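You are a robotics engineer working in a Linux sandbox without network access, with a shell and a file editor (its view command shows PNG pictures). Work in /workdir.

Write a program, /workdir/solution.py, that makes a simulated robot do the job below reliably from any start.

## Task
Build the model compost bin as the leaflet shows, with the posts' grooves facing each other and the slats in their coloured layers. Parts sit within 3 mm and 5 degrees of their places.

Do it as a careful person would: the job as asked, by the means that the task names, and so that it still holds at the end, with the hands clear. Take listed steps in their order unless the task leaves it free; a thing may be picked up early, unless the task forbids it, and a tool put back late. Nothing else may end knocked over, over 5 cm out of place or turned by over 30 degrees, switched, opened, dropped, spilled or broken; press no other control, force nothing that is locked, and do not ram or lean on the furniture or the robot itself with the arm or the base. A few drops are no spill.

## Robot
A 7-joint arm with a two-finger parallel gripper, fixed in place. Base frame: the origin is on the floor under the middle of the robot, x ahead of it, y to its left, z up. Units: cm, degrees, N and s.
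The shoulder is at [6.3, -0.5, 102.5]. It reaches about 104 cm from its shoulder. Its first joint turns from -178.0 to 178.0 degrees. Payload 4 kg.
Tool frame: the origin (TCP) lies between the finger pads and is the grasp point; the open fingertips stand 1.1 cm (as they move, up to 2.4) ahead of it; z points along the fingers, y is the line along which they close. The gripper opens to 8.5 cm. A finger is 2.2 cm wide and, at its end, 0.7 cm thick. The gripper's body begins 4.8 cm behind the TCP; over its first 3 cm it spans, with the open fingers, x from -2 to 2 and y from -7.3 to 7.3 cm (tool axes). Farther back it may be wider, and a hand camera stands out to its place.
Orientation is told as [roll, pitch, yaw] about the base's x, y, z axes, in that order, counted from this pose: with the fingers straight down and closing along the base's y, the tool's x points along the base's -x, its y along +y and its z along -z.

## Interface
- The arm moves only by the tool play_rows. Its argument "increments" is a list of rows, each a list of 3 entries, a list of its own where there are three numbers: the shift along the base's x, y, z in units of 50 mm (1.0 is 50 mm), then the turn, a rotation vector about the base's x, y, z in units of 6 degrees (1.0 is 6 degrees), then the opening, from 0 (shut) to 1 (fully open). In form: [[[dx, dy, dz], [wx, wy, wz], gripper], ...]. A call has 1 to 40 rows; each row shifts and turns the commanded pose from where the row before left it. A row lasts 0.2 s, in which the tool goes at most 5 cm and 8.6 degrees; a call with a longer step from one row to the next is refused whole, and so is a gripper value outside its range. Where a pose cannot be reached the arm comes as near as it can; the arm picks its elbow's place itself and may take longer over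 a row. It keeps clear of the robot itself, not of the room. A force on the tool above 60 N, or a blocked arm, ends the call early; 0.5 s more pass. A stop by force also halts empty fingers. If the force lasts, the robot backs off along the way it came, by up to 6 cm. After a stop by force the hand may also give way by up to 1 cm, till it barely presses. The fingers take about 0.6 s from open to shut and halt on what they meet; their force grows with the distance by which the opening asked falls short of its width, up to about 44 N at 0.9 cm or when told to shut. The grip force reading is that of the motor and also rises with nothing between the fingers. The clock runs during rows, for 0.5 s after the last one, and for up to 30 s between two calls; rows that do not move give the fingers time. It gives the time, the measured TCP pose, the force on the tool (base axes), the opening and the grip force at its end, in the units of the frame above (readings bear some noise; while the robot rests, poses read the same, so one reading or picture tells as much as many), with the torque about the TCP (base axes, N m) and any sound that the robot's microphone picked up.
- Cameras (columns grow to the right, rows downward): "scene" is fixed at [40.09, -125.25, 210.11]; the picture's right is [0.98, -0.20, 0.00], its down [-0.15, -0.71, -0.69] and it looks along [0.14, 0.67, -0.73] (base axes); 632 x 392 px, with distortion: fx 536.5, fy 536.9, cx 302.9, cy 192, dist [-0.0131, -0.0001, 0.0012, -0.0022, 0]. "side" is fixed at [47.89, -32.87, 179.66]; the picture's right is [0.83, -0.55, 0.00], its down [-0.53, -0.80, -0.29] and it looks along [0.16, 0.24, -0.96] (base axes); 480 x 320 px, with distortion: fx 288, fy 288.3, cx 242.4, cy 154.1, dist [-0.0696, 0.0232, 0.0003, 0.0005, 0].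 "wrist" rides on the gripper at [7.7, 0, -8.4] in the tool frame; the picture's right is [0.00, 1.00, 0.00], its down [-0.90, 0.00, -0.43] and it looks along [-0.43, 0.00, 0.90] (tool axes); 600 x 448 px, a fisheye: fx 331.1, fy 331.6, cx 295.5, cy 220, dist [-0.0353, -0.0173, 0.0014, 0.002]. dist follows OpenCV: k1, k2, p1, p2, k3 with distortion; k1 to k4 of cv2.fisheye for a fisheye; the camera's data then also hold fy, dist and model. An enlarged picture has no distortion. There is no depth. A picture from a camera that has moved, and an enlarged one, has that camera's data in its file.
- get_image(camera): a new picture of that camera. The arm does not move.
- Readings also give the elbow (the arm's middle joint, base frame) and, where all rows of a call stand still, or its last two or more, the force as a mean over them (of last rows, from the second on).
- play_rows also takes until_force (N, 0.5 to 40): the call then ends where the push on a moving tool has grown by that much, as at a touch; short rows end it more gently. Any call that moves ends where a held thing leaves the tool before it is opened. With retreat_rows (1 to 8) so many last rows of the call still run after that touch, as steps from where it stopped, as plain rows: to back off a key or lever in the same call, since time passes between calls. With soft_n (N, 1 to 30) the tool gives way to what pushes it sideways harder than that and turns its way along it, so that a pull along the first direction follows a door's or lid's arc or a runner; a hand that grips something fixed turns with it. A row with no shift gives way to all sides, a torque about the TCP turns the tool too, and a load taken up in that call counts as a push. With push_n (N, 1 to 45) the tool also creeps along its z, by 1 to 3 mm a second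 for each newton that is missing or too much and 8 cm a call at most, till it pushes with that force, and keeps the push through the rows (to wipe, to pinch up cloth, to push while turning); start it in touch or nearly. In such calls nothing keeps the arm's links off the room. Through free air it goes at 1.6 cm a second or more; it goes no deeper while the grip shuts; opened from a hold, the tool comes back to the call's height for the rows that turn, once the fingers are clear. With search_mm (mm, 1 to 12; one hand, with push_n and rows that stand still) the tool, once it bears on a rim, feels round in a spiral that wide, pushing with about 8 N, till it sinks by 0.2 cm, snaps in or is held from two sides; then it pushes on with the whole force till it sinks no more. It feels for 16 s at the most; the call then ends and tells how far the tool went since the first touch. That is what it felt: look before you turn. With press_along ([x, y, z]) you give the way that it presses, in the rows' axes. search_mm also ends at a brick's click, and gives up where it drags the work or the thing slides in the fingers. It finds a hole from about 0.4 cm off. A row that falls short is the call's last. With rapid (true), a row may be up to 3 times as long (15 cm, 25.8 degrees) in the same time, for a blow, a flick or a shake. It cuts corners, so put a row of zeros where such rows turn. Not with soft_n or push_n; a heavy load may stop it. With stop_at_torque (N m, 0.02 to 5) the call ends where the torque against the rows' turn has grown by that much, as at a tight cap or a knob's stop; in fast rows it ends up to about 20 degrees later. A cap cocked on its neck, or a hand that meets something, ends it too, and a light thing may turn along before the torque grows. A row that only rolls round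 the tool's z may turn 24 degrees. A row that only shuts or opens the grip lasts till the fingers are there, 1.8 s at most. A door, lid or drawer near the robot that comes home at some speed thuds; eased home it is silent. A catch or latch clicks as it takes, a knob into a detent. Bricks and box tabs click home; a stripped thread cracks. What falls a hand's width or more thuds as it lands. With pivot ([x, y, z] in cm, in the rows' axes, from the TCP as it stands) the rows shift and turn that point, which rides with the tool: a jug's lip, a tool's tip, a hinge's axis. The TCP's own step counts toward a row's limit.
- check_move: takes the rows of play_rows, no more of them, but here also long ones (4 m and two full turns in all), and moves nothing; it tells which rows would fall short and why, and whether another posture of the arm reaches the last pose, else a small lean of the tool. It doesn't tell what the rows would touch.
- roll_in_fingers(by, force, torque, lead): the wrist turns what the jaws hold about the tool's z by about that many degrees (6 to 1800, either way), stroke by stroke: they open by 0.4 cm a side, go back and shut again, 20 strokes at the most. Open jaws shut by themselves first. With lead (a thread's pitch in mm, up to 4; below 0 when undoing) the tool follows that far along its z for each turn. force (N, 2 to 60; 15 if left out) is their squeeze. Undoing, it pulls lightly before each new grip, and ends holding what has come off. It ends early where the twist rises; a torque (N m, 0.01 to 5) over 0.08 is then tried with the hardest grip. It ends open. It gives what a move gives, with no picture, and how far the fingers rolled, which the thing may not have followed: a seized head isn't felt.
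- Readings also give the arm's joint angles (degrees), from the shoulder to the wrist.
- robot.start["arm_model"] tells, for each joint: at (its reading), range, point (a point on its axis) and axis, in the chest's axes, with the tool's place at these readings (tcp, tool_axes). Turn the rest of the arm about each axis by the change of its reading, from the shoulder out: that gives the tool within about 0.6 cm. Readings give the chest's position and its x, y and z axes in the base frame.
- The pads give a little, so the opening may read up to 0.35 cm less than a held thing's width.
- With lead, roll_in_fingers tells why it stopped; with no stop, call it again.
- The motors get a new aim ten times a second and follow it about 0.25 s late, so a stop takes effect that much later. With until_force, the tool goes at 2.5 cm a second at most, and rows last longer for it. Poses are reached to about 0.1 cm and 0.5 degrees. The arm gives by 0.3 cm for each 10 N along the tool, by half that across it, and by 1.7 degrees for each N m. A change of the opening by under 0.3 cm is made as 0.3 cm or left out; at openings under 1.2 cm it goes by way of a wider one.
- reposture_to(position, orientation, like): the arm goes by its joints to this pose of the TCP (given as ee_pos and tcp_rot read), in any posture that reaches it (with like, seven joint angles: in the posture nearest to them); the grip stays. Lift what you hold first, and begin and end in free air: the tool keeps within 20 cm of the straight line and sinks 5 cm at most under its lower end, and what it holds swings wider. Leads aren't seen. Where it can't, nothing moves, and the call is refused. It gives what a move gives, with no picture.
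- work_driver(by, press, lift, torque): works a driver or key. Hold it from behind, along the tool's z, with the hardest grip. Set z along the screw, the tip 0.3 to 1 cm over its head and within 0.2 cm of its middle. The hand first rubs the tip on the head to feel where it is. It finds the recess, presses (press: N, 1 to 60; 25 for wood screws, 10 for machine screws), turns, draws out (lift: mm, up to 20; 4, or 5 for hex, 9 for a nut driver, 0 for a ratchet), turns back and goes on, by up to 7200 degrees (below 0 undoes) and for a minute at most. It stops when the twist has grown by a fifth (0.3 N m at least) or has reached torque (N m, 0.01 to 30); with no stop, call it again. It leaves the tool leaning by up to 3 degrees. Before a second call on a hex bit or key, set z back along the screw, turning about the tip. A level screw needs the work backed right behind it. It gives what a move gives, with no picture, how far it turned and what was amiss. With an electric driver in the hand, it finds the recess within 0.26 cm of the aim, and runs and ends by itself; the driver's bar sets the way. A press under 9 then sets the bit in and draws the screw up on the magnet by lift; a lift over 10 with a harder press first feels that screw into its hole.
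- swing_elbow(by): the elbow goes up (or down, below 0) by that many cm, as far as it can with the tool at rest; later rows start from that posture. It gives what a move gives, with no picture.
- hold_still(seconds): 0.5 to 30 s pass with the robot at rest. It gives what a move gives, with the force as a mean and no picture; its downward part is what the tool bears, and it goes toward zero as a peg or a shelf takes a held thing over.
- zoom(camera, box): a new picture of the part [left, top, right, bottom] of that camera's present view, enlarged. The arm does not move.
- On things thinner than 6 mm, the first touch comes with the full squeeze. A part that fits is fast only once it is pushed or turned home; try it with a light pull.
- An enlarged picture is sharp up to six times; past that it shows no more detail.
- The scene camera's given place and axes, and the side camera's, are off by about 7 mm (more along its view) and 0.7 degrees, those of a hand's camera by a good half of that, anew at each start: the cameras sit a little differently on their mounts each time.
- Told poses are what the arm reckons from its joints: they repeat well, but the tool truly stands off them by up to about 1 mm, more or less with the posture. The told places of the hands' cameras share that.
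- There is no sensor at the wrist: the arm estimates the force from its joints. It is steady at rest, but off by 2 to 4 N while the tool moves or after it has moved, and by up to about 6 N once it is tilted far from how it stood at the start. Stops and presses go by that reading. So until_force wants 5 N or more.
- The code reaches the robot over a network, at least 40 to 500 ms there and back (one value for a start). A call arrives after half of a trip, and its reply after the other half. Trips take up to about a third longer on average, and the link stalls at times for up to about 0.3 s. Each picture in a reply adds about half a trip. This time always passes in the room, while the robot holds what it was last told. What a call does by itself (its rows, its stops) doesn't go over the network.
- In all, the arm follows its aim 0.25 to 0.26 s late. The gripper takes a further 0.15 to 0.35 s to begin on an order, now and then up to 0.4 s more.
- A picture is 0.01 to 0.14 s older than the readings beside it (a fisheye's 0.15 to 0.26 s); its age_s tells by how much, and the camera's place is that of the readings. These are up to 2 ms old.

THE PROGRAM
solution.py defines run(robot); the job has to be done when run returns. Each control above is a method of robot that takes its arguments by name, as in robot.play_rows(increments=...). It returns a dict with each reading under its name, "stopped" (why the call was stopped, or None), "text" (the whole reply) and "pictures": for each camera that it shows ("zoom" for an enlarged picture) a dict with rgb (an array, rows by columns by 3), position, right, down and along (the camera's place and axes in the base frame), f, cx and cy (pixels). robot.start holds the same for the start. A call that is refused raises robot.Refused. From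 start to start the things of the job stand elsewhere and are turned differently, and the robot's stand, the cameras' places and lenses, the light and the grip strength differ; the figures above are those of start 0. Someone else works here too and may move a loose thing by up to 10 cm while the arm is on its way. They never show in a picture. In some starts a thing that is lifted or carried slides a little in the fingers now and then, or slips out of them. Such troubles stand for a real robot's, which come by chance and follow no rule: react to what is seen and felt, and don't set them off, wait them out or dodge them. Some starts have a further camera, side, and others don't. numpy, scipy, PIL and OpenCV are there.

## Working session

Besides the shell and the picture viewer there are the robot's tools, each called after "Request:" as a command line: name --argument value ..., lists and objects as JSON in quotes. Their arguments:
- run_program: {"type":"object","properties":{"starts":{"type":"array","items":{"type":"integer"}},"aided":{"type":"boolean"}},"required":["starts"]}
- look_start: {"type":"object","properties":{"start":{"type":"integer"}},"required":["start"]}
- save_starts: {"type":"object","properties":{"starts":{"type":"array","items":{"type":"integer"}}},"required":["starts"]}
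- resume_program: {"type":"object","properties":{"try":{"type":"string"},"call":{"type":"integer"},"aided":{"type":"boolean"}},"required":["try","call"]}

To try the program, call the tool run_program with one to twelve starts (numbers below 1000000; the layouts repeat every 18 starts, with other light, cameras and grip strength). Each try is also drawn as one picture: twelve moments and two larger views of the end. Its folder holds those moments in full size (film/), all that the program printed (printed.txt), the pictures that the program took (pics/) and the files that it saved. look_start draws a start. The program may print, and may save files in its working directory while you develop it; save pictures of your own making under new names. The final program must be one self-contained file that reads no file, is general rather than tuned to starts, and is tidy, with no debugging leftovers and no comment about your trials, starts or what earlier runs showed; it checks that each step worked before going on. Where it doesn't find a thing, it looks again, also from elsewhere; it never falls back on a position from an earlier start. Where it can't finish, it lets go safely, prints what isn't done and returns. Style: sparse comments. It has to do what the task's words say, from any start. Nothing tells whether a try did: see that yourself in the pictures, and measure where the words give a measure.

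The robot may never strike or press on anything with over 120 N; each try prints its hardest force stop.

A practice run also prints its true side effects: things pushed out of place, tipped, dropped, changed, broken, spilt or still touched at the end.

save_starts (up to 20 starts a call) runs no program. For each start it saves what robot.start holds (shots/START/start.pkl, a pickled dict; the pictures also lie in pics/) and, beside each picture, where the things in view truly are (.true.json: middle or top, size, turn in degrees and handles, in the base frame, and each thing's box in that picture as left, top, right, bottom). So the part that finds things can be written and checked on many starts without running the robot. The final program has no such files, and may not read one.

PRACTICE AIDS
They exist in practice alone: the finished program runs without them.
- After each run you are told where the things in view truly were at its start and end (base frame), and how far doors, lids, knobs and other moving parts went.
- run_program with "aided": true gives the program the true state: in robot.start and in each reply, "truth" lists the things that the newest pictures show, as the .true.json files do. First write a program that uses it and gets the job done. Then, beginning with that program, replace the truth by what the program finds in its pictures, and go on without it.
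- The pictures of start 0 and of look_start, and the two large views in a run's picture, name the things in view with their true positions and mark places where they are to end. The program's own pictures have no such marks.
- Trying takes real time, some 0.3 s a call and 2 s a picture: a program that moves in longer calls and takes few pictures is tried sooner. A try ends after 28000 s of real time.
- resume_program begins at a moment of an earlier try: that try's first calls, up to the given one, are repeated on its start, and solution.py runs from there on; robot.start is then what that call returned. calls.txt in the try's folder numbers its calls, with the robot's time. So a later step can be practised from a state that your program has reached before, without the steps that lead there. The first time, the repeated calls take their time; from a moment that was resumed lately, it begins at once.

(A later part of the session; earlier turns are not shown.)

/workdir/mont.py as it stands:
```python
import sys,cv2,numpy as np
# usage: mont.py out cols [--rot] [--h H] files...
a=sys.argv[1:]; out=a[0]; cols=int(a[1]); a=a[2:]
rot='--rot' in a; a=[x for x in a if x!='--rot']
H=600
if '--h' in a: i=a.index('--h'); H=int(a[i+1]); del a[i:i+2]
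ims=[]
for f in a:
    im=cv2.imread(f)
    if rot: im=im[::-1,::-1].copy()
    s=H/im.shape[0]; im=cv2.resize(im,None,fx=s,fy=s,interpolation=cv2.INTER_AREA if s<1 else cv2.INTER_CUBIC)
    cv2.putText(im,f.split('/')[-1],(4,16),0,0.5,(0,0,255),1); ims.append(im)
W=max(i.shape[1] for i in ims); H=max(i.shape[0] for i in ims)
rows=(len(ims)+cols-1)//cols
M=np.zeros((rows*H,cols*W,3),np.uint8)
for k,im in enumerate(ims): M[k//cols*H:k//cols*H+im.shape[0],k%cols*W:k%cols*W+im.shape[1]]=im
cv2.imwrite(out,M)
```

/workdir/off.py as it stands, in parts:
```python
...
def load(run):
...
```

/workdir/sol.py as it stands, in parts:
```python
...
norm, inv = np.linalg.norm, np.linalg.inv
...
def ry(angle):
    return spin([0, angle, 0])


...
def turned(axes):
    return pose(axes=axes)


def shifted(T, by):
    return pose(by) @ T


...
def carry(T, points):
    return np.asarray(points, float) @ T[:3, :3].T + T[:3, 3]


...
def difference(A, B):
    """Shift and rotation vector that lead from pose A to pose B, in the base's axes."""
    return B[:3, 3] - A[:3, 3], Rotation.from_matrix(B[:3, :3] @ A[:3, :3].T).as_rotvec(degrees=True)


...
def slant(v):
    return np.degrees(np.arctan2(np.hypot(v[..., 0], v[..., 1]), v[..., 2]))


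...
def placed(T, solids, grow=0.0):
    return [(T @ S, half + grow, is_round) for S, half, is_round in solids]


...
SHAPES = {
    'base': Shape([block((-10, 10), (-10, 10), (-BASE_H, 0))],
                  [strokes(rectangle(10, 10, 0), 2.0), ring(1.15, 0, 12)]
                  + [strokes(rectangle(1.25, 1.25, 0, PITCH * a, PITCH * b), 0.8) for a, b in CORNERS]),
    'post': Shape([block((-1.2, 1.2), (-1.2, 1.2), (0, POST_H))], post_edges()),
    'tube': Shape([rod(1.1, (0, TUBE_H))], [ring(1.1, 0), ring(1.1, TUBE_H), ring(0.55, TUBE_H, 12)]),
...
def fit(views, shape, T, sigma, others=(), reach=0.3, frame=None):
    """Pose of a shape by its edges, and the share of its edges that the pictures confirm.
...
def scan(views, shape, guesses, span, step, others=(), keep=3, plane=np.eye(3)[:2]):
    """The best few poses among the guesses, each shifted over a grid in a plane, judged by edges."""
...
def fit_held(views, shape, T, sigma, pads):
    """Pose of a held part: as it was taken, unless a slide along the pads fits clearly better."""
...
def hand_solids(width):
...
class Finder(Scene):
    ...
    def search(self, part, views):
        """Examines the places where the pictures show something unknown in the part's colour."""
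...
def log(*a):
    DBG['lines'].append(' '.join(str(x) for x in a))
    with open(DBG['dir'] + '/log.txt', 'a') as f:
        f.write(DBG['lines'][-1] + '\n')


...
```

```bash
cd /workdir; cat > t_gr5.py <<'E'
from off import *
import os
for run in sorted(os.listdir('runs')):
    if not os.path.exists(f'runs/{run}/dbg.pkl'): continue
    d=pickle.load(open(f'runs/{run}/dbg.pkl','rb'))
    G=[g for g in d.get('grips') or [] if g['kind']=='slat' and g.get('truth')]
    if G: print(run,len(G))
    for g in G:
        t=g['truth'][0]; P=g['pads'][:3,:3]; m=SHAPES['slat'].middle
        c=np.array(t['centre'])
        a=P.T@(c-carry(g['T'],m)); b=P.T@(c-carry(g['found'],m))
        M=inv(g['pads'])@g['found']@inv(g['T'])@g['pads']; ch=np.r_[difference(np.eye(4),M)]
        if abs(ch[4])>1 or abs(ch[0])>0.15 or abs(ch[2])>0.15 or norm(a)>0.25:
            print('  ',g['shot'],t['name'][:6],'truth-prior',a,'truth-found',b,'change x%.2f z%.2f p%.1f'%(ch[0],ch[2],ch[4]),'tilt true',t['tilt'],'prior %.1f found %.1f'%(slant(g['T'][:3,2]),slant(g['found'][:3,2])),t.get('foot_top_z'))
E
python t_gr5.py | tail -70
```

```text
   116 yellow truth-prior [-0.29 -0.02 -0.05] truth-found [-0.03 -0.06 -0.06] change x-0.24 z-0.00 p-1.0 tilt true 0 prior 0.1 found 1.0 [93.8, 97.0]
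   135 yellow truth-prior [-0.07 -0.01  0.07] truth-found [-0.6   0.    1.23] change x0.51 z-1.05 p-3.9 tilt true 90 prior 90.1 found 89.7 [83.4, 96.1]
   137 yellow truth-prior [-0.58 -0.01  1.21] truth-found [-0.6  -0.02  1.17] change x0.03 z0.03 p0.1 tilt true 89 prior 90.2 found 90.0 [79.7, 92.5]
   139 yellow truth-prior [-0.56 -0.07  1.16] truth-found [-0.52 -0.06  1.15] change x-0.04 z0.01 p0.0 tilt true 89 prior 90.1 found 90.4 [79.7, 92.5]
   141 yellow truth-prior [-0.5   0.    1.16] truth-found [-0.5  -0.04  1.1 ] change x0.00 z0.06 p0.1 tilt true 90 prior 89.9 found 90.0 [82.8, 95.5]
   143 yellow truth-prior [-0.55 -0.01  1.08] truth-found [-0.57  0.02  1.06] change x0.01 z0.03 p-0.4 tilt true 90 prior 90.1 found 89.8 [82.8, 95.5]
   145 yellow truth-prior [-0.55 -0.01  1.11] truth-found [-0.55  0.02  1.16] change x0.00 z-0.04 p-0.1 tilt true 89 prior 90.2 found 90.2 [79.8, 92.5]
   147 yellow truth-prior [-0.55  0.02  1.13] truth-found [-0.54 -0.01  1.07] change x-0.00 z0.06 p0.1 tilt true 90 prior 89.9 found 90.2 [79.8, 92.5]
   149 yellow truth-prior [-0.6  -0.04  1.05] truth-found [-0.47 -0.03  1.13] change x-0.08 z-0.14 p2.5 tilt true 90 prior 90.1 found 90.4 [79.8, 92.6]
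017_start4 21
   124 green  truth-prior [-0.42 -0.02  0.97] truth-found [-0.09 -0.08  0.39] change x-0.35 z0.61 p0.8 tilt true 5 prior 0.1 found 0.7 [92.2, 96.5]
   168 yellow truth-prior [-0.13  0.05  0.03] truth-found [-0.54  0.01  1.01] change x0.36 z-0.87 p-2.1 tilt true 91 prior 89.9 found 89.3 [86.5, 99.3]
   170 yellow truth-prior [-0.55  0.01  1.03] truth-found [-0.57  0.03  1.06] change x0.02 z-0.04 p0.0 tilt true 90 prior 90.1 found 90.1 [86.2, 98.9]
   172 yellow truth-prior [-0.55  0.06  1.09] truth-found [-0.54  0.03  1.09] change x-0.00 z-0.00 p0.1 tilt true 90 prior 90.1 found 90.0 [86.2, 98.9]
   174 yellow truth-prior [-0.59 -0.    1.04] truth-found [-0.59 -0.01  1.04] change x0.00 z-0.01 p0.1 tilt true 90 prior 90.0 found 90.0 [86.2, 98.9]
   176 yellow truth-prior [-0.51  0.01  1.07] truth-found [-0.53  0.    1.05] change x0.03 z0.01 p0.1 tilt true 90 prior 90.0 found 90.0 [86.2, 98.9]
   178 yellow truth-prior [-0.6  -0.08  1.07] truth-found [-0.59 -0.06  1.07] change x-0.01 z-0.01 p0.1 tilt true 90 prior 90.0 found 90.1 [86.3, 99.0]
   180 yellow truth-prior [-0.51 -0.03  1.1 ] truth-found [-0.53 -0.05  1.1 ] change x0.02 z0.00 p0.1 tilt true 90 prior 90.2 found 90.0 [86.3, 99.0]
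   182 yellow truth-prior [-0.49 -0.02  1.06] truth-found [-0.47 -0.02  1.07] change x-0.02 z-0.01 p0.1 tilt true 90 prior 90.0 found 90.1 [86.4, 99.1]
   192 yellow truth-prior [ 0.02 -0.04  0.43] truth-found [-0.15  0.    0.03] change x0.10 z0.29 p-2.2 tilt true 90 prior 90.0 found 89.9 [77.6, 90.3]
017_start5 14
   87 brown  truth-prior [-0.02  0.07  0.28] truth-found [0.02 0.02 0.37] change x0.08 z-0.03 p-5.3 tilt true 2 prior 0.2 found 5.5 [90.2, 93.8]
   90 brown  truth-prior [-0.38  0.05 -0.45] truth-found [-0.18  0.06 -0.27] change x0.13 z0.10 p-18.3 tilt true 24 prior 0.2 found 18.5 [88.8, 97.0]
   93 brown  truth-prior [-0.11 -0.01 -0.82] truth-found [ 0.12 -0.02 -1.03] change x-0.12 z0.33 p-7.5 tilt true 24 prior 0.1 found 7.5 [89.1, 97.1]
   128 yellow truth-prior [ 0.1   0.1  -0.08] truth-found [0.02 0.09 0.21] change x0.14 z-0.28 p-2.6 tilt true 0 prior 0.0 found 2.6 [90.8, 94.1]
017_start7 12
   58 brown  truth-prior [-0.21  0.04  0.5 ] truth-found [-0.03  0.06  0.11] change x-0.14 z0.38 p-1.9 tilt true 3 prior 0.3 found 1.9 [87.4, 91.3]
017_start8 11
   96 brown  truth-prior [ 0.16 -0.02  0.48] truth-found [ 0.13 -0.01  0.17] change x-0.05 z0.26 p3.3 tilt true 3 prior 0.2 found 3.5 [90.1, 93.9]
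   102 brown  truth-prior [0.01 0.07 0.02] truth-found [0.07 0.06 0.21] change x-0.10 z-0.24 p1.4 tilt true 0 prior 0.3 found 1.6 [90.8, 94.1]
018_start8 4
   22 yellow truth-prior [-0.1  -0.02  0.15] truth-found [ 0.09 -0.08  0.14] change x-0.18 z0.01 p-0.2 tilt true 90 prior 89.9 found 89.6 [77.9, 90.7]
   24 yellow truth-prior [ 0.09 -0.11  0.07] truth-found [ 0.03 -0.12 -0.19] change x0.04 z0.25 p0.6 tilt true 90 prior 90.0 found 90.0 [77.9, 90.6]
019_start1 12
019_start12 12
019_start14 12
019_start15 23
   68 brown  truth-prior [ 0.03  0.04 -0.02] truth-found [ 0.23  0.02 -0.29] change x-0.15 z0.29 p-2.0 tilt true 0 prior 0.2 found 1.9 [93.8, 97.0]
   71 brown  truth-prior [ 0.28 -0.05 -0.25] truth-found [ 0.22 -0.06 -0.35] change x-0.24 z-0.03 p10.4 tilt true 12 prior 0.3 found 10.6 [92.7, 98.5]
   74 brown  truth-prior [ 0.29 -0.04 -0.49] truth-found [ 0.04 -0.04  0.04] change x-0.14 z-0.67 p12.7 tilt true 12 prior 0.3 found 13.0 [92.8, 98.6]
   77 brown  truth-prior [ 0.17 -0.02  0.08] truth-found [ 0.16 -0.04  0.07] change x0.03 z0.02 p-1.1 tilt true 1 prior 0.4 found 1.0 [88.1, 91.6]
   80 brown  truth-prior [ 0.08 -0.03  0.08] truth-found [ 0.07 -0.02  0.09] change x-0.02 z-0.03 p1.4 tilt true 1 prior 0.2 found 1.4 [88.1, 91.5]
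   89 brown  truth-prior [ 0.06 -0.06  0.07] truth-found [ 0.05 -0.08  0.1 ] change x0.03 z-0.01 p-1.4 tilt true 2 prior 0.1 found 1.4 [88.1, 91.6]
   91 brown  truth-prior [ 0.14 -0.07  0.1 ] truth-found [ 0.08 -0.05 -0.11] change x0.07 z0.21 p-0.1 tilt true 91 prior 90.0 found 89.9 [80.2, 92.9]
   110 brown  truth-prior [0.94 0.06 0.08] truth-found [-0.03  0.03 -0.23] change x1.02 z0.21 p-2.9 tilt true 0 prior 0.0 found 2.9 [93.8, 97.1]
019_start16 21
   170 brown  truth-prior [-0.07  0.09  0.42] truth-found [-0.1   0.14  0.21] change x0.03 z0.21 p0.1 tilt true 90 prior 89.8 found 90.6 [77.9, 78.5]
019_start17 13
   102 green  truth-prior [-0.02  0.06  0.05] truth-found [-0.05  0.08 -0.1 ] change x0.03 z0.15 p0.2 tilt true 0 prior 0.2 found 0.1 [93.6, 96.8]
   141 yellow truth-prior [-0.35  0.06  0.05] truth-found [ 0.08  0.05 -0.04] change x-0.42 z0.09 p-0.4 tilt true 0 prior 0.1 found 0.4 [93.7, 97.0]
019_start2 12
   50 brown  truth-prior [-0.04  0.03  0.4 ] truth-found [-0.   -0.01  0.42] change x-0.03 z-0.02 p-0.1 tilt true 2 prior 0.1 found 0.1 [90.2, 93.8]
   71 green  truth-prior [ 0.05  0.03 -0.05] truth-found [ 0.04  0.04 -0.23] change x0.08 z0.15 p-3.0 tilt true 0 prior 0.3 found 3.3 [93.9, 97.1]
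   81 green  truth-prior [-0.03  0.04  0.38] truth-found [0.05 0.01 0.27] change x-0.08 z0.12 p0.1 tilt true 3 prior 0.3 found 0.4 [93.1, 97.0]
019_start6 26
   107 brown  truth-prior [-0.17 -0.01 -0.  ] truth-found [ 0.06 -0.   -0.02] change x-0.12 z0.01 p-2.0 tilt true 89 prior 90.0 found 90.9 [77.8, 90.5]
   120 brown  truth-prior [ 0.3  -0.02 -0.62] truth-found [ 0.36 -0.02  0.73] change x-0.16 z-1.36 p4.3 tilt true 38 prior 179.8 found 175.5 [90.7, 101.0]
   126 brown  truth-prior [-0.01 -0.06  0.06] truth-found [ 0.11 -0.1  -0.22] change x-0.10 z0.28 p-1.0 tilt true 1 prior 0.4 found 0.7 [90.7, 94.0]
   129 brown  truth-prior [-0.39 -0.04 -1.34] truth-found [ 0.16 -0.04 -0.85] change x-0.07 z-0.18 p-18.1 tilt true 32 prior 0.3 found 18.2 [89.0, 98.5]
   143 green  truth-prior [ 0.04 -0.08 -1.44] truth-found [ 0.03 -0.06 -1.44] change x0.00 z-0.00 p-0.0 tilt true 33 prior 0.3 found 0.3 [91.9, 101.5]
   146 green  truth-prior [ 0.05 -0.06 -1.48] truth-found [ 0.85 -0.06 -0.99] change x-0.38 z-0.58 p-15.6 tilt true 33 prior 0.3 found 15.9 [92.0, 101.7]
   149 green  truth-prior [ 0.98 -0.02 -0.98] truth-found [ 1.13 -0.02 -1.13] change x-0.13 z0.15 p-1.2 tilt true 32 prior 0.1 found 1.2 [92.0, 101.4]
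   157 green  truth-prior [-0.22 -0.03 -0.14] truth-found [ 0.21 -0.07  0.05] change x-0.06 z-0.30 p-13.8 tilt true 20 prior 0.1 found 13.8 [88.7, 96.0]
   166 green  truth-prior [ 0.35 -0.04 -0.01] truth-found [ 0.38 -0.03  0.38] change x0.02 z-0.33 p-2.5 tilt true 31 prior 0.1 found 2.5 [87.7, 96.9]
   168 green  truth-prior [ 0.34 -0.11 -0.04] truth-found [ 0.8  -0.12  0.91] change x-0.80 z-1.26 p15.5 tilt true 29 prior 0.3 found 15.8 [77.3, 86.3]
   170 green  truth-prior [ 0.68 -0.07  0.65] truth-found [ 0.13 -0.08 -0.01] change x0.53 z0.53 p3.9 tilt true 4 prior 0.4 found 3.7 [82.0, 86.0]
   184 green  truth-prior [-0.07 -0.02  0.29] truth-found [-0.01 -0.07  0.08] change x-0.04 z0.17 p-1.1 tilt true 4 prior 0.2 found 1.2 [90.1, 94.2]
   189 yellow truth-prior [-0.03  0.02  0.24] truth-found [ 0.01 -0.05 -0.14] change x-0.03 z0.38 p-0.8 tilt true 0 prior 0.1 found 0.9 [93.4, 96.7]
   197 yellow truth-prior [ 0.01 -0.06 -0.17] truth-found [ 0.06 -0.06 -0.2 ] change x-0.26 z0.04 p14.3 tilt true 16 prior 0.2 found 14.5 [92.2, 98.7]
019_start9 12
```

```bash
cd /workdir; r=runs/022_start74; python mont.py view/m.png 4 $r/f043.jpg $r/f046.jpg $r/f048.jpg $r/f050.jpg runs/022_start76/f045.jpg runs/022_start76/f048.jpg runs/022_start76/f049.jpg runs/022_start76/f051.jpg; python - <<'E'
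import cv2
im=cv2.imread('/workdir/view/m.png'); cv2.imwrite('/workdir/view/m.png',cv2.resize(im,None,fx=0.75,fy=0.75,interpolation=cv2.INTER_AREA))
E
python - <<'E'
import re,glob,collections
c=collections.defaultdict(list)
for f in sorted(glob.glob('/workdir/runs/02[0-9]_*/log.txt')):
    head=None
    for l in open(f):
        if l.startswith('=='):
            head=l.split("'")[1] if "'" in l else 'rest'; c[head].append(0)
        if 'lowered to' in l: c[head][-1]+=1
for k,v in c.items(): print(k,sorted(collections.Counter(v).items()))
E
```

```text
post [(0, 2), (1, 135), (2, 1)]
tube [(0, 1), (1, 29), (2, 3), (3, 1)]
slat [(0, 16), (1, 395), (2, 3), (3, 2), (8, 2)]
lid [(0, 7), (1, 33)]
thermometer [(0, 1), (1, 31), (2, 1)]
rest [(0, 3), (1, 30), (2, 1)]
```

View /workdir/view/m.png

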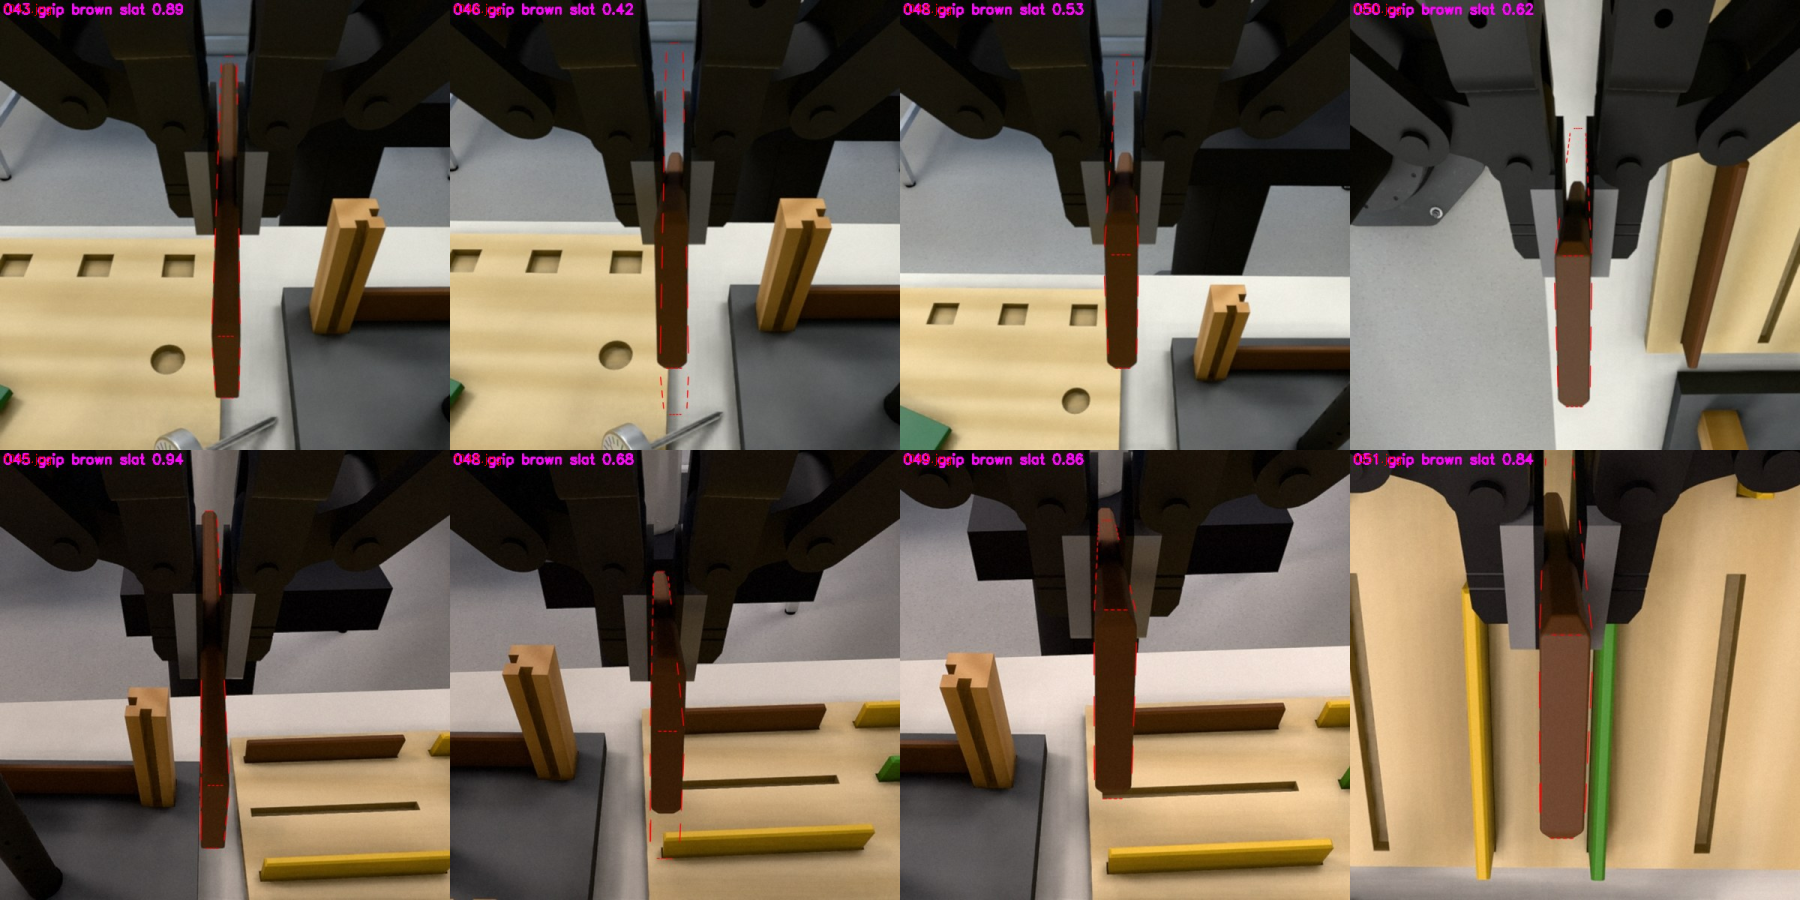

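```bash
cd /workdir; cat > t_gr6.py <<'E'
from off import *
import os,sys,time
sol.log=lambda *a:None
def old(views, shape, T, sigma, pads):
    return fit_held(views, shape, T, sigma, pads)
def new(views, shape, T, sigma, pads, cap=0.1, R=39):
    firm = fit(views, shape, T, sigma * [0.3, 1, 0.2, 1, 0.1, 1], (), 0.15, pads)
    if firm[1] > 0.95:
        return firm
    plane = pads[:3, [0, 2]].T
    def merit(found):
        change = np.r_[difference(np.eye(4), inv(pads) @ found[0] @ inv(T) @ pads)] / sigma
        return found[1] - cap * np.log1p(0.01 * norm(change[[0, 2, 4]]) ** 2 / cap)
    best = firm[0], firm[1]
    pivots = lambda angles: [pads @ turned(ry(a)) @ inv(pads) @ T for a in angles]
    near, far = pivots(np.arange(-18, 18.1, 1.5)), pivots(np.r_[19.5:R:1.5, -19.5:-R:-1.5])
    sunk = [shifted(S, 2.4 * plane[1]) for S in near]
    guesses = [T] + [S for around, span in ((near, 0.5), (near, 1.4), (far, 0.7), (sunk, 1.2))
                     for S in scan(views, shape, around, span, span / 16, (), 3, plane)]
    slid = max((fit(views, shape, S, sigma, (), 0.15, pads) for S in guesses), key=merit)
    if slid[1] < 0.7:
        slid = max([slid] + [fit(views, shape, S, sigma * [1, 3, 1, 6, 1, 6], (), 0.4, pads) for S in guesses], key=merit)
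    return slid if merit(slid) > firm[1] + 0.05 else firm
def go(run):
    try: d=load(run)
    except Exception: return []
    out=[]
    for g in d.get('grips') or []:
        extra=(run,g['shot']+1) in EXTRA
        if not g.get('truth') and not extra: continue
        sh=SHAPES[g['kind']]; m=sh.middle
        if not extra:
            t=g['truth'][0]; c=np.array(t['centre'])
            if (g['kind']=='slat')!=('slat' in t['name']) or (g['kind']=='post')!=('post' in t['name']): continue
            def err(T):
                a=slant(T[:3,2]); return norm(c-carry(T,m)),min(abs(a-t['tilt']),abs(180-a-t['tilt']))
            e=err(g['T'])
            if e[0]<0.2 and e[1]<1.6 and err(g['found'])[0]<0.2: continue
        else:
            def err(T):
                ch=np.r_[difference(np.eye(4), inv(g['pads']) @ T @ inv(g['T']) @ g['pads'])]; return ch[2],ch[4]
            e=(0,0)
        v=d['view'](g['shot']); v.hand=placed(v.tool,hand_solids(v.width))
        t0=time.time(); a=old([v],sh,g['T'],g['sigma'],g['pads']); t1=time.time(); b=new([v],sh,g['T'],g['sigma'],g['pads']); t2=time.time()
        out.append('%s %d %s%s prior %.2f %.0f | old %.2f: %.2f %.0f | new %.2f: %.2f %.0f  (%.0fs %.0fs)'%(run,g['shot'],g['kind'],' X' if extra else '',*e,a[1],*err(a[0]),b[1],*err(b[0]),t1-t0,t2-t1))
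    return out
EXTRA={('022_start84',39),('022_start84',40),('022_start84',42),('022_start74',65),('022_start74',66),('022_start76',65)}
if __name__=='__main__':
    from multiprocessing import Pool
    for r in Pool(2).imap(go,[r for r in sorted(os.listdir('runs')) if r[:3] in('016','017','019','022')]):
        for l in r: print(l,flush=True)
E
OMP_NUM_THREADS=1 python t_gr6.py
```

```text
016_start0 94 slat prior 0.14 0 | old 0.90: 0.22 2 | new 0.90: 0.22 2  (2s 1s)
016_start0 97 slat prior 0.53 4 | old 0.81: 0.02 1 | new 0.81: 0.02 1  (1s 1s)
016_start0 100 slat prior 0.50 4 | old 0.88: 0.27 3 | new 0.88: 0.27 3  (1s 1s)
016_start0 103 slat prior 0.41 4 | old 0.94: 0.35 4 | new 0.94: 0.35 4  (1s 1s)
016_start0 118 slat prior 0.18 0 | old 0.80: 0.09 1 | new 0.80: 0.09 1  (1s 1s)
016_start3 30 post prior 1.72 3 | old 0.93: 0.12 1 | new 0.93: 0.12 1  (3s 2s)
016_start3 40 post prior 0.37 0 | old 1.00: 0.11 1 | new 1.00: 0.11 1  (2s 2s)
016_start3 55 slat prior 0.45 2 | old 0.93: 0.29 5 | new 0.93: 0.29 5  (1s 1s)
016_start3 67 slat prior 0.33 2 | old 0.77: 0.11 0 | new 0.77: 0.11 0  (1s 2s)
016_start3 92 slat prior 0.50 1 | old 0.97: 0.23 1 | new 0.97: 0.23 1  (1s 1s)
017_start10 49 post prior 0.20 1 | old 0.95: 0.25 1 | new 0.95: 0.25 1  (2s 2s)
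017_start10 77 slat prior 0.20 0 | old 0.93: 0.14 0 | new 0.93: 0.14 0  (1s 1s)
017_start11 40 post prior 2.29 1 | old 0.89: 0.08 0 | new 0.89: 0.08 0  (2s 2s)
017_start11 42 post prior 0.70 6 | old 0.96: 0.13 0 | new 0.96: 0.13 0  (2s 3s)
017_start13 40 post prior 0.42 0 | old 1.00: 0.25 1 | new 1.00: 0.25 1  (1s 2s)
017_start13 50 post prior 0.22 0 | old 1.00: 0.16 0 | new 1.00: 0.16 0  (0s 0s)
017_start3 30 post prior 1.94 0 | old 0.94: 0.14 1 | new 0.94: 0.14 1  (3s 1s)
017_start3 94 slat prior 0.19 3 | old 0.92: 0.14 3 | new 0.92: 0.14 3  (1s 1s)
017_start3 113 slat prior 0.48 0 | old 1.00: 0.08 0 | new 1.00: 0.08 0  (1s 1s)
017_start3 116 slat prior 0.29 0 | old 0.97: 0.09 1 | new 0.97: 0.09 1  (1s 1s)
017_start3 135 slat prior 0.10 0 | old 0.87: 0.23 0 | new 0.87: 0.23 0  (1s 1s)
017_start3 137 slat prior 1.34 1 | old 0.89: 0.18 1 | new 0.89: 0.18 1  (1s 1s)
017_start3 139 slat prior 1.29 1 | old 0.95: 0.17 0 | new 0.95: 0.17 0  (1s 1s)
017_start3 141 slat prior 1.26 0 | old 0.94: 0.16 0 | new 0.94: 0.16 0  (1s 1s)
017_start3 143 slat prior 1.21 0 | old 0.89: 0.15 0 | new 0.89: 0.15 0  (1s 1s)
017_start3 145 slat prior 1.24 1 | old 0.86: 0.22 1 | new 0.86: 0.22 1  (1s 1s)
017_start3 147 slat prior 1.25 0 | old 0.94: 0.42 0 | new 0.94: 0.42 0  (1s 1s)
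017_start3 149 slat prior 1.21 0 | old 0.95: 0.12 0 | new 0.95: 0.12 0  (1s 1s)
017_start4 35 post prior 1.99 1 | old 0.94: 0.06 0 | new 0.94: 0.06 0  (2s 2s)
017_start4 90 slat prior 0.18 2 | old 0.92: 0.20 2 | new 0.92: 0.20 2  (1s 1s)
017_start4 124 slat prior 1.06 5 | old 0.96: 0.10 1 | new 0.96: 0.10 1  (1s 1s)
017_start4 168 slat prior 0.14 1 | old 0.81: 0.07 0 | new 0.81: 0.07 0  (1s 1s)
017_start4 170 slat prior 1.17 0 | old 0.88: 0.09 0 | new 0.88: 0.09 0  (1s 1s)
017_start4 172 slat prior 1.22 0 | old 0.95: 0.07 0 | new 0.95: 0.07 0  (1s 1s)
017_start4 174 slat prior 1.19 0 | old 0.94: 0.04 0 | new 0.94: 0.06 0  (1s 1s)
017_start4 176 slat prior 1.18 0 | old 0.94: 0.09 0 | new 0.94: 0.09 0  (1s 1s)
017_start4 178 slat prior 1.23 0 | old 0.94: 0.06 0 | new 0.94: 0.06 0  (1s 1s)
017_start4 180 slat prior 1.22 0 | old 0.94: 0.09 0 | new 0.94: 0.09 0  (1s 1s)
017_start4 182 slat prior 1.16 0 | old 0.94: 0.13 0 | new 0.94: 0.13 0  (1s 1s)
017_start4 192 slat prior 0.44 0 | old 1.00: 0.14 0 | new 1.00: 0.14 0  (2s 3s)
017_start5 45 post prior 1.77 0 | old 0.90: 0.12 0 | new 0.90: 0.12 0  (1s 2s)
017_start5 87 slat prior 0.29 2 | old 0.83: 0.12 1 | new 0.83: 0.12 1  (2s 2s)
017_start5 90 slat prior 0.59 24 | old 0.79: 0.31 6 | new 0.90: 0.19 1  (1s 1s)
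017_start5 93 slat prior 0.83 24 | old 0.83: 1.05 16 | new 0.83: 1.05 16  (1s 1s)
017_start5 128 slat prior 0.17 0 | old 0.92: 0.11 0 | new 0.92: 0.11 0  (1s 1s)
017_start7 58 slat prior 0.55 3 | old 1.00: 0.17 2 | new 1.00: 0.17 2  (2s 2s)
017_start8 30 post prior 0.09 0 | old 0.97: 0.23 0 | new 0.97: 0.23 0  (3s 3s)
017_start8 35 post prior 2.00 1 | old 0.92: 0.22 0 | new 0.92: 0.22 0  (2s 2s)
017_start8 51 post prior 0.22 1 | old 0.96: 0.21 0 | new 0.96: 0.21 0  (0s 0s)
017_start8 96 slat prior 0.50 3 | old 0.84: 0.22 0 | new 0.84: 0.22 0  (1s 1s)
017_start8 102 slat prior 0.07 0 | old 0.97: 0.22 2 | new 0.97: 0.22 2  (2s 2s)
019_start12 60 slat prior 0.17 0 | old 0.87: 0.20 0 | new 0.87: 0.20 0  (2s 2s)
019_start12 86 slat prior 0.21 0 | old 0.80: 0.21 1 | new 0.80: 0.21 1  (2s 2s)
019_start15 68 slat prior 0.06 0 | old 0.83: 0.37 2 | new 0.83: 0.37 2  (2s 2s)
019_start15 71 slat prior 0.38 12 | old 0.94: 0.42 1 | new 0.94: 0.42 1  (1s 1s)
019_start15 74 slat prior 0.57 12 | old 0.88: 0.07 1 | new 0.91: 0.35 3  (1s 1s)
019_start15 86 slat prior 0.21 1 | old 0.88: 0.20 1 | new 0.88: 0.20 1  (2s 2s)
019_start15 89 slat prior 0.11 2 | old 0.91: 0.13 1 | new 0.91: 0.13 1  (1s 1s)
019_start15 110 slat prior 0.95 0 | old 0.75: 0.23 3 | new 0.75: 0.23 3  (1s 2s)
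019_start16 35 post prior 0.23 0 | old 0.97: 0.17 0 | new 0.97: 0.17 0  (0s 0s)
019_start16 71 slat prior 0.14 0 | old 0.92: 0.21 3 | new 0.92: 0.21 3  (1s 2s)
019_start16 77 slat prior 0.14 0 | old 0.96: 0.20 3 | new 0.96: 0.20 3  (0s 0s)
019_start16 98 slat prior 0.15 1 | old 0.92: 0.21 2 | new 0.92: 0.21 2  (2s 2s)
019_start16 104 slat prior 0.16 0 | old 0.88: 0.21 3 | new 0.88: 0.21 3  (1s 1s)
019_start16 122 slat prior 0.21 0 | old 0.96: 0.18 0 | new 0.96: 0.18 0  (0s 0s)
019_start16 134 slat prior 0.15 0 | old 0.92: 0.21 1 | new 0.92: 0.21 1  (1s 1s)
019_start16 170 slat prior 0.44 0 | old 0.96: 0.28 1 | new 0.96: 0.28 1  (0s 0s)
019_start16 176 slat prior 0.24 0 | old 0.92: 0.27 3 | new 0.92: 0.27 3  (1s 1s)
019_start16 182 slat prior 0.23 0 | old 0.92: 0.23 3 | new 0.92: 0.23 3  (1s 1s)
019_start16 193 slat prior 0.20 0 | old 1.00: 0.25 2 | new 1.00: 0.25 2  (0s 0s)
019_start16 199 slat prior 0.17 0 | old 1.00: 0.21 2 | new 1.00: 0.21 2  (0s 0s)
019_start17 70 post prior 0.49 1 | old 0.98: 0.17 0 | new 0.98: 0.17 0  (1s 2s)
019_start17 141 slat prior 0.36 0 | old 0.95: 0.10 0 | new 0.95: 0.10 0  (1s 1s)
019_start2 50 slat prior 0.40 2 | old 0.89: 0.42 2 | new 0.89: 0.42 2  (1s 1s)
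019_start2 71 slat prior 0.08 0 | old 0.97: 0.24 3 | new 0.97: 0.24 3  (1s 1s)
019_start2 81 slat prior 0.39 3 | old 0.89: 0.27 3 | new 0.89: 0.27 3  (1s 1s)
019_start6 30 post prior 2.13 1 | old 0.97: 0.13 0 | new 0.97: 0.13 0  (2s 2s)
019_start6 32 post prior 0.15 9 | old 0.99: 0.07 0 | new 0.99: 0.07 0  (1s 2s)
019_start6 42 post prior 1.60 5 | old 0.97: 0.13 1 | new 0.97: 0.13 1  (1s 3s)
019_start6 54 post prior 0.09 1 | old 0.82: 0.24 0 | new 0.82: 0.24 0  (2s 2s)
019_start6 56 post prior 0.25 0 | old 0.82: 0.24 0 | new 0.82: 0.24 0  (2s 2s)
019_start6 120 slat prior 0.69 38 | old 0.50: 0.81 34 | new 1.00: 0.21 2  (2s 2s)
019_start6 126 slat prior 0.08 1 | old 0.82: 0.26 0 | new 0.82: 0.26 0  (2s 1s)
019_start6 129 slat prior 1.39 32 | old 0.68: 0.86 14 | new 0.89: 0.36 2  (2s 2s)
019_start6 143 slat prior 1.44 33 | old 0.60: 1.44 33 | new 0.60: 1.44 33  (1s 1s)
019_start6 146 slat prior 1.48 33 | old 0.83: 1.31 17 | new 0.83: 1.31 17  (1s 2s)
019_start6 149 slat prior 1.38 32 | old 0.81: 1.59 31 | new 0.81: 1.59 31  (2s 2s)
019_start6 157 slat prior 0.26 20 | old 0.94: 0.23 6 | new 0.94: 0.23 6  (2s 1s)
019_start6 166 slat prior 0.36 31 | old 0.44: 0.54 28 | new 0.94: 0.07 0  (2s 3s)
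019_start6 168 slat prior 0.36 29 | old 0.70: 1.21 13 | new 0.90: 0.18 0  (1s 1s)
019_start6 170 slat prior 0.94 4 | old 0.94: 0.16 0 | new 0.94: 0.16 0  (2s 1s)
019_start6 184 slat prior 0.30 4 | old 0.96: 0.11 3 | new 0.96: 0.11 3  (1s 1s)
019_start6 189 slat prior 0.24 0 | old 0.97: 0.15 1 | new 0.97: 0.15 1  (1s 1s)
019_start6 197 slat prior 0.18 16 | old 0.94: 0.22 2 | new 0.94: 0.22 2  (1s 1s)
022_start74 64 slat X prior 0.00 0 | old 0.42: -0.35 -6 | new 0.76: -0.31 29  (1s 1s)
022_start74 65 slat X prior 0.00 0 | old 0.42: -0.64 -3 | new 0.79: -0.33 29  (1s 1s)
022_start76 64 slat X prior 0.00 0 | old 0.68: -0.36 19 | new 0.89: -0.60 26  (1s 2s)
022_start84 38 post X prior 0.00 0 | old 0.34: -0.02 0 | new 0.92: 3.36 -0  (3s 5s)
022_start84 39 post X prior 0.00 0 | old 0.47: -0.28 17 | new 0.92: 3.38 -0  (3s 2s)
022_start84 41 post X prior 0.00 0 | old 0.51: 0.25 19 | new 0.55: 0.33 19  (3s 3s)
```

```bash
cd /workdir; cp -r src src_v2d; python - <<'E'
import re,glob,collections,numpy as np
c=collections.defaultdict(list)
for f in sorted(glob.glob('/workdir/runs/02[0-9]_*/log.txt')+glob.glob('/workdir/runs/019_*/log.txt')):
    for l in open(f):
        m=re.search(r'\] grip (.*) share (\S+)',l)
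        if m: c[m[1].split()[-1]].append(float(m[2]))
for k,v in c.items(): print(k,len(v),np.sort(v)[:14])
E
cat src/e_plan.py | sed -n 1,229p; cat build.py
```

```text
post 185 [0.34 0.47 0.51 0.63 0.65 0.74 0.82 0.82 0.85 0.85 0.86 0.91 0.91 0.91]
tube 50 [0.59 0.59 0.6  0.64 0.68 0.68 0.69 0.7  0.7  0.71 0.71 0.71 0.72 0.72]
slat 586 [0.42 0.42 0.44 0.5  0.53 0.6  0.62 0.63 0.66 0.68 0.68 0.68 0.68 0.7 ]
lid 98 [0.48 0.51 0.51 0.52 0.52 0.54 0.56 0.56 0.76 0.76 0.78 0.81 0.82 0.83]
thermometer 60 [0.74 0.75 0.75 0.79 0.8  0.81 0.81 0.82 0.82 0.84 0.84 0.85 0.85 0.85]


# ---------------------------------------------------------------- grasps and paths

class Part:
    """A thing in pose T; `hints` are poses to try first if it gets lost. It is `parked` if no way to the bin was open."""

    def __init__(self, kind, T, colour=None):
        self.kind, self.shape, self.T, self.colour = kind, SHAPES[kind], T, colour
        self.hints, self.parked = [], False
        self.name = '%s %s' % (colour, kind) if colour else kind
        self.material = colour or ('post' if kind == 'holder' else kind)

    def solids(self, grow=0.0):
        return placed(self.T, self.shape.solids, grow)

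    @property
    def skin(self):
        return carry(self.T, self.shape.skin)

    @property
    def middle(self):
        return carry(self.T, self.shape.middle)

    @property
    def upright(self):
        return slant(self.T[:3, 2]) < 8


def backed(T, by):
    return shifted(T, -by * T[:3, 2])


def resting(shape, axes):
    """The pose with these axes that has the shape on the ground, its middle over the origin."""
    T = turned(axes) @ pose(-shape.middle)
    return raised(T, -carry(T, shape.skin)[:, 2].min())


def about_middle(kind, turns):
    middle = SHAPES[kind].middle
    return np.array([pose(middle, R) @ pose(-middle) for R in turns])


def yaws(n):
    return np.array([turned(rz(360 * k / n)) for k in range(n)])


# Turns that bring each part onto itself.
TWINS = {'post': yaws(1), 'tube': yaws(24), 'lid': yaws(4), 'thermometer': yaws(24),
         'slat': about_middle('slat', [rz(0), rz(180), rx(180), ry(180)])}
FLIP = {kind: about_middle(kind, [rx(180)])[0] for kind in TWINS}
# Turns that change no more than where a post has its grooves.
POST_TURNS = np.r_[yaws(4), yaws(4) @ FLIP['post']]
# A tool pose in the frame of a part; the fields may be arrays.
Grasp = namedtuple('Grasp', 'G width cost')
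PLAY, BACK_OFF = 1.4, 5.0


def family(width, headings, leans, contacts, frames=yaws(1)):
    """Grasps through contacts given as point, depth between the fingers and cost."""
    return [Grasp(F @ backed(pose(point, attitude(heading, lean)), fingertip(width) - depth), width, cost)
            for F in frames for heading in headings for lean in leans for point, depth, cost in contacts]


def grasps_of(kind):
    all_round = range(0, 360, 15)
    if kind in ('post', 'tube'):
        length, width, headings, step = (POST_H, 2.4, all_round[::6], 5) if kind == 'post' else (TUBE_H, 2.2, all_round, 10)
        grasps = family(width, headings, range(-120, 121, step), [
            ([0, 0, length - down], depth, 0.4 * (3 - depth) + 0.2 * (down - 1.5))
            for down in (1.5, 4.5) for depth in (3.0, 1.0, 0.3, -0.3)])
        if kind == 'post':
            grasps += family(width, headings, range(-70, 71, 5), [([0, 0, length - 1.5], 1.0, 6.0)], [FLIP[kind]])
    elif kind == 'slat':
        grasps = family(0.6, (0, 180), range(-65, 66, 5), [
            ([x, 0, SLAT_H - down], 1.0, (x / 2.5) ** 2 + cost)
            for x in np.arange(-4, 4.1, 0.5) for down, cost in ((0.8, 0), (0.5, 0.3), (0.2, 0.6), (-0.25, 8))], TWINS[kind][::2])
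        for lean in range(-70, 71, 5):
            grasps += family(SLAT_H, (0, 180), [lean], [
                ([x, 0, 1.1 * abs(np.sin(np.radians(lean))) - reach], 0.0, (x / 4) ** 2 + 1.5 - reach)
                for x in range(-4, 5, 2) for reach in (0.15, 0.7, 1.4)], TWINS[kind][::2] @ pose(SLAT_H / 2 * UP, rx(90)))
    elif kind == 'lid':
        grasps = family(4.4, all_round, range(-20, 21, 5), [([0, 0, LID_H + up], 1.0, up - 1.3) for up in (1.35, 1.55, 1.75)])
    else:
        stem_in_view = [*range(-48, 7, 6), *range(72, 121, 6)]
        grasps = family(2 * DIAL_R, all_round, stem_in_view, [([0, 0, z], 1.0, 2 * z - 1.2) for z in (0.6, 1.0, 1.3)])
        grasps += family(2 * STEM_R, all_round, range(82, 181, 7), [
            ([0, 0, z], depth, 2 + 4 * (1 - depth) ** 2) for z in (-1.7, -2.4, -3.5, -4.7, -5.9) for depth in (0.0, 0.3, 0.8)])
    return Grasp(*map(np.array, zip(*grasps)))


GRASPS = {kind: grasps_of(kind) for kind in TWINS}


def effort(T, rise):
    """Cost of working in these tool poses and above them; the camera sees worse from below."""
    lean = 180 - slant(T[..., :3, 2])
    cost = (lean / 35) ** 2 * np.where(T[..., 2, 0] > -0.02, 1, 2.5) + 4 * np.log1p((T[..., 2, 1] / 0.3) ** 2)
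    able = lean < 75
    cost[able] += strain(T[able]) + 0.5 * strain(raised(T[able], rise))
    return np.where(able, cost, np.inf)


def cramped(world, poses, width):
    gap = 0.6
    for T in poses:
        gap = world.gap(carry(T, hand_skin(width)), gap)
        if gap < 0.12:
            return np.inf
    return 3 * ((0.6 - gap) / 0.45) ** 2


def best_transfer(T, lift, grasps, goals, extras, drop, pick_world, place_world, bound):
    """Cost, grasp and goal's index of the cheapest way for a part from T to a goal. With T None it is already held."""
    costs = grasps.cost + (0 if T is None else effort(T @ grasps.G, lift))
    usable = np.flatnonzero(costs < bound)
    costs = costs[usable] + [effort(goal @ grasps.G[usable], drop + 1.5) + extra for goal, extra in zip(goals, extras)]
    best, picks, tried = None, {}, 0
    for option in np.argsort(costs, None):
        cost, index, k = costs.flat[option], option // len(usable), usable[option % len(usable)]
        if cost >= bound or tried > 1500:
            break
        G, width = grasps.G[k], grasps.width[k]
        if k not in picks:
            picks[k] = 0 if T is None else cramped(
                pick_world, [backed(T @ G, d) for d in (0, 1, 2.5, BACK_OFF)] + [raised(T @ G, lift)], width + PLAY)
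        cost += picks[k]
        if cost < bound:
            tried += 1
            cost += cramped(place_world, [raised(goals[index] @ G, h) for h in np.linspace(0, drop + 1, 5)], width + 0.8)
        if cost < bound:
            bound, best = cost, (cost, Grasp(G, width, 0.0), index)
    return best


def lifted(T, height):
    """The pose at a greater height, drawn towards the robot if it would be out of reach."""
    T = raised(T, max(0.0, height - T[2, 3]))
    inward = unit((SHOULDER - T[:3, 3]) * [1, 1, 0])
    return next((S for d in range(0, 16) for S in [shifted(T, d * inward)] if strain(S) < np.inf), None)


def line(*poses):
    out = []
    for A, B in zip(poses, poses[1:]):
        shift, turn = difference(A, B)
        out += [between(A, B, s) for s in np.linspace(0, 1, int(max(norm(shift) / 1.5, norm(turn) / 4.5)) + 2)[1:]]
    return out


def clear(path, body, world, margin):
    return all(world.gap(carry(T, body), 2.0) >= margin for T in path)


def hop(start, goal, body, world, margin):
    """A direct way to a pose nearby."""
    shift, turn = difference(start, goal)
    if norm(shift[:2]) < 9 and norm(turn) < 35:
        for path in ([goal], [raised(start, max(0, shift[2])), raised(goal, max(0, -shift[2])), goal]):
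            if clear(line(start, *path), body, world, margin) and strain(np.array(path)).max() < np.inf:
                return path
    return None


def high_route(start, goal, body, world, margin, ceiling):
    """Poses that lead the body (points in the tool's frame) over everything."""
    for extra in (0, 3, 6, 10):
        a, b = (lifted(T, ceiling + extra + T[2, 3] - carry(T, body)[:, 2].min()) for T in (start, goal))
        if a is None or b is None:
            continue
        qa, qb = joints_for(a), joints_for(b)
        n = int(max(norm(a[:3, 3] - b[:3, 3]) / 3.3, np.abs(qb - qa).max() / 5.5, norm(difference(a, b)[1]) / 6)) + 1
        swing = [tool_for(q) for q in np.linspace(qa, qb, n + 1)]
        if clear(swing, body, world, 1.5) and clear(line(start, a) + line(b, goal), body, world, margin):
            return swing + [goal]
    return None


def cheapest_walk(cost, height, ends):
    """Lattice nodes (turn, x, y) of the cheapest way between two of them."""
    cost[:, [0, -1]] = cost[:, :, [0, -1]] = np.inf
    strides = np.array(cost.strides) // cost.itemsize
    steps = np.array([(1, 0, 0), (0, 1, 0), (0, 0, 1), (0, 1, 1), (0, 1, -1)])
    a = np.flatnonzero(cost < np.inf)[:, None].repeat(len(steps), 1)
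    b = np.minimum(a + steps @ strides, cost.size - 1)
    weight = (norm(steps, axis=1) + np.abs(height.flat[a] - height.flat[b])) * (cost.flat[a] + cost.flat[b])
    edge = weight < np.inf
    first, last = ends @ strides
    onward = dijkstra(sparse.csr_matrix((weight[edge], (a[edge], b[edge])), (cost.size,) * 2), False, last, True)[1]
    walk = [first]
    while onward[walk[-1]] >= 0:
        walk.append(onward[walk[-1]])
    return np.unravel_index(walk, cost.shape) if walk[-1] == last else None


def low_route(start, goal, body, world, margin, load, hazard):
    """Poses that keep a load close over what it passes, and away from bad places to fall."""
    qa, qb = joints_for(start), joints_for(goal)
    if np.isnan(qa + qb).any():
        return None
    n = int(max(np.abs(qb - qa)[4:].max(), norm(difference(start, goal)[1])) / 12) + 1
    ground = GROUND[::round(1 / CELL), ::round(1 / CELL)]
    origins = ground.reshape(-1, 3) + 200 * UP
    relief = 200 - Solids(placed(np.eye(4), world.solids, 1.8)).hit(origins, -UP).reshape(ground.shape[:2])
    ends = np.round([T[:2, 3] - ground[0, 0, :2] for T in (start, goal)]).astype(int)
    corner = np.maximum(ends.min(0) - 22, 0)
    xs, ys = (np.arange(a, b) for a, b in zip(corner, np.minimum(ends.max(0) + 23, relief.shape)))
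    heights, costs = [], []
    for q in np.linspace(qa, qb, n + 1):
        R = tool_for(q)[:3, :3]
        points = body @ R.T
        points = points[np.argsort(points[:, 2])]
        cells, lowest = np.unique(np.round(points[:, :2]).astype(int), axis=0, return_index=True)
        heights.append(np.max([relief.take(xs + x, 0, mode='clip').take(ys + y, 1, mode='clip') - z
                               for (x, y), z in zip(cells, points[lowest, 2])], 0))
        T = np.tile(turned(R), (len(xs), len(ys), 1, 1))
        T[..., :3, 3] = ground[np.ix_(xs, ys)] + heights[-1][..., None] * UP
        fall = heights[-1] + (load @ R[2]).min() - TABLE
        costs.append(1 + (fall / 5) ** 2 + hazard(T[..., :3, 3] + R @ load.mean(0)) + strain(T))
    walk = cheapest_walk(np.array(costs), np.array(heights), np.c_[[0, n], ends - corner])
    if walk is None:
        return None
    turn, x, y = ndimage.gaussian_filter1d(np.array(walk, float), 1.5, mode='nearest')
    z = ndimage.maximum_filter1d(np.array(heights)[walk], 5)
    places = np.c_[x, y, z] + [*corner + ground[0, 0, :2], 0]
    path = [pose(p, tool_for(qa + (qb - qa) * k / n)[:3, :3]) for p, k in zip(places[1:-1:2], turn[1:-1:2])]
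    path = [raised(start, max(0, z[0] - start[2, 3])), *path, raised(goal, max(0, z[-1] - goal[2, 3])), goal]
    return path if clear(line(start, *path), body, world, min(margin, 0.7)) else None
import glob,sys,re
dev='--final' not in sys.argv
txt=''.join(open(f).read() for f in sorted(glob.glob('/workdir/src/[a-y]_*.py')))
if dev:
    import os
    txt+=''.join(open(f).read() for f in sorted(glob.glob('/workdir/src/z_*.py')))
    open('/workdir/sol.py','w').write(txt)
    if '--drops' in sys.argv:
        txt=txt.replace('DROPS = {}','DROPS = dict(%s)'%sys.argv[sys.argv.index('--drops')+1])
    if '--resume' in sys.argv:
        import pickle,base64
        run,call=sys.argv[sys.argv.index('--resume')+1:][:2]
        st=pickle.load(open(f'/workdir/runs/{run}/dbg.pkl','rb'))['states']
        k=max(c for c in st if c<=int(call)); print('state of call',k,'built',len(st[k]['built']))
        txt=txt.replace('RESUME = None','RESUME = %r'%base64.b64encode(pickle.dumps((st[k],'--stale' in sys.argv))))
else:
    txt=''.join(l for l in txt.splitlines(True) if '#DBG' not in l)
    txt=txt.replace('        reason = job.build()\n        job.finish()','    reason = job.build()\n    job.finish()')
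if '--lib' not in sys.argv: open('/workdir/solution.py','w').write(txt)
print(len(txt.splitlines()),'lines')
```

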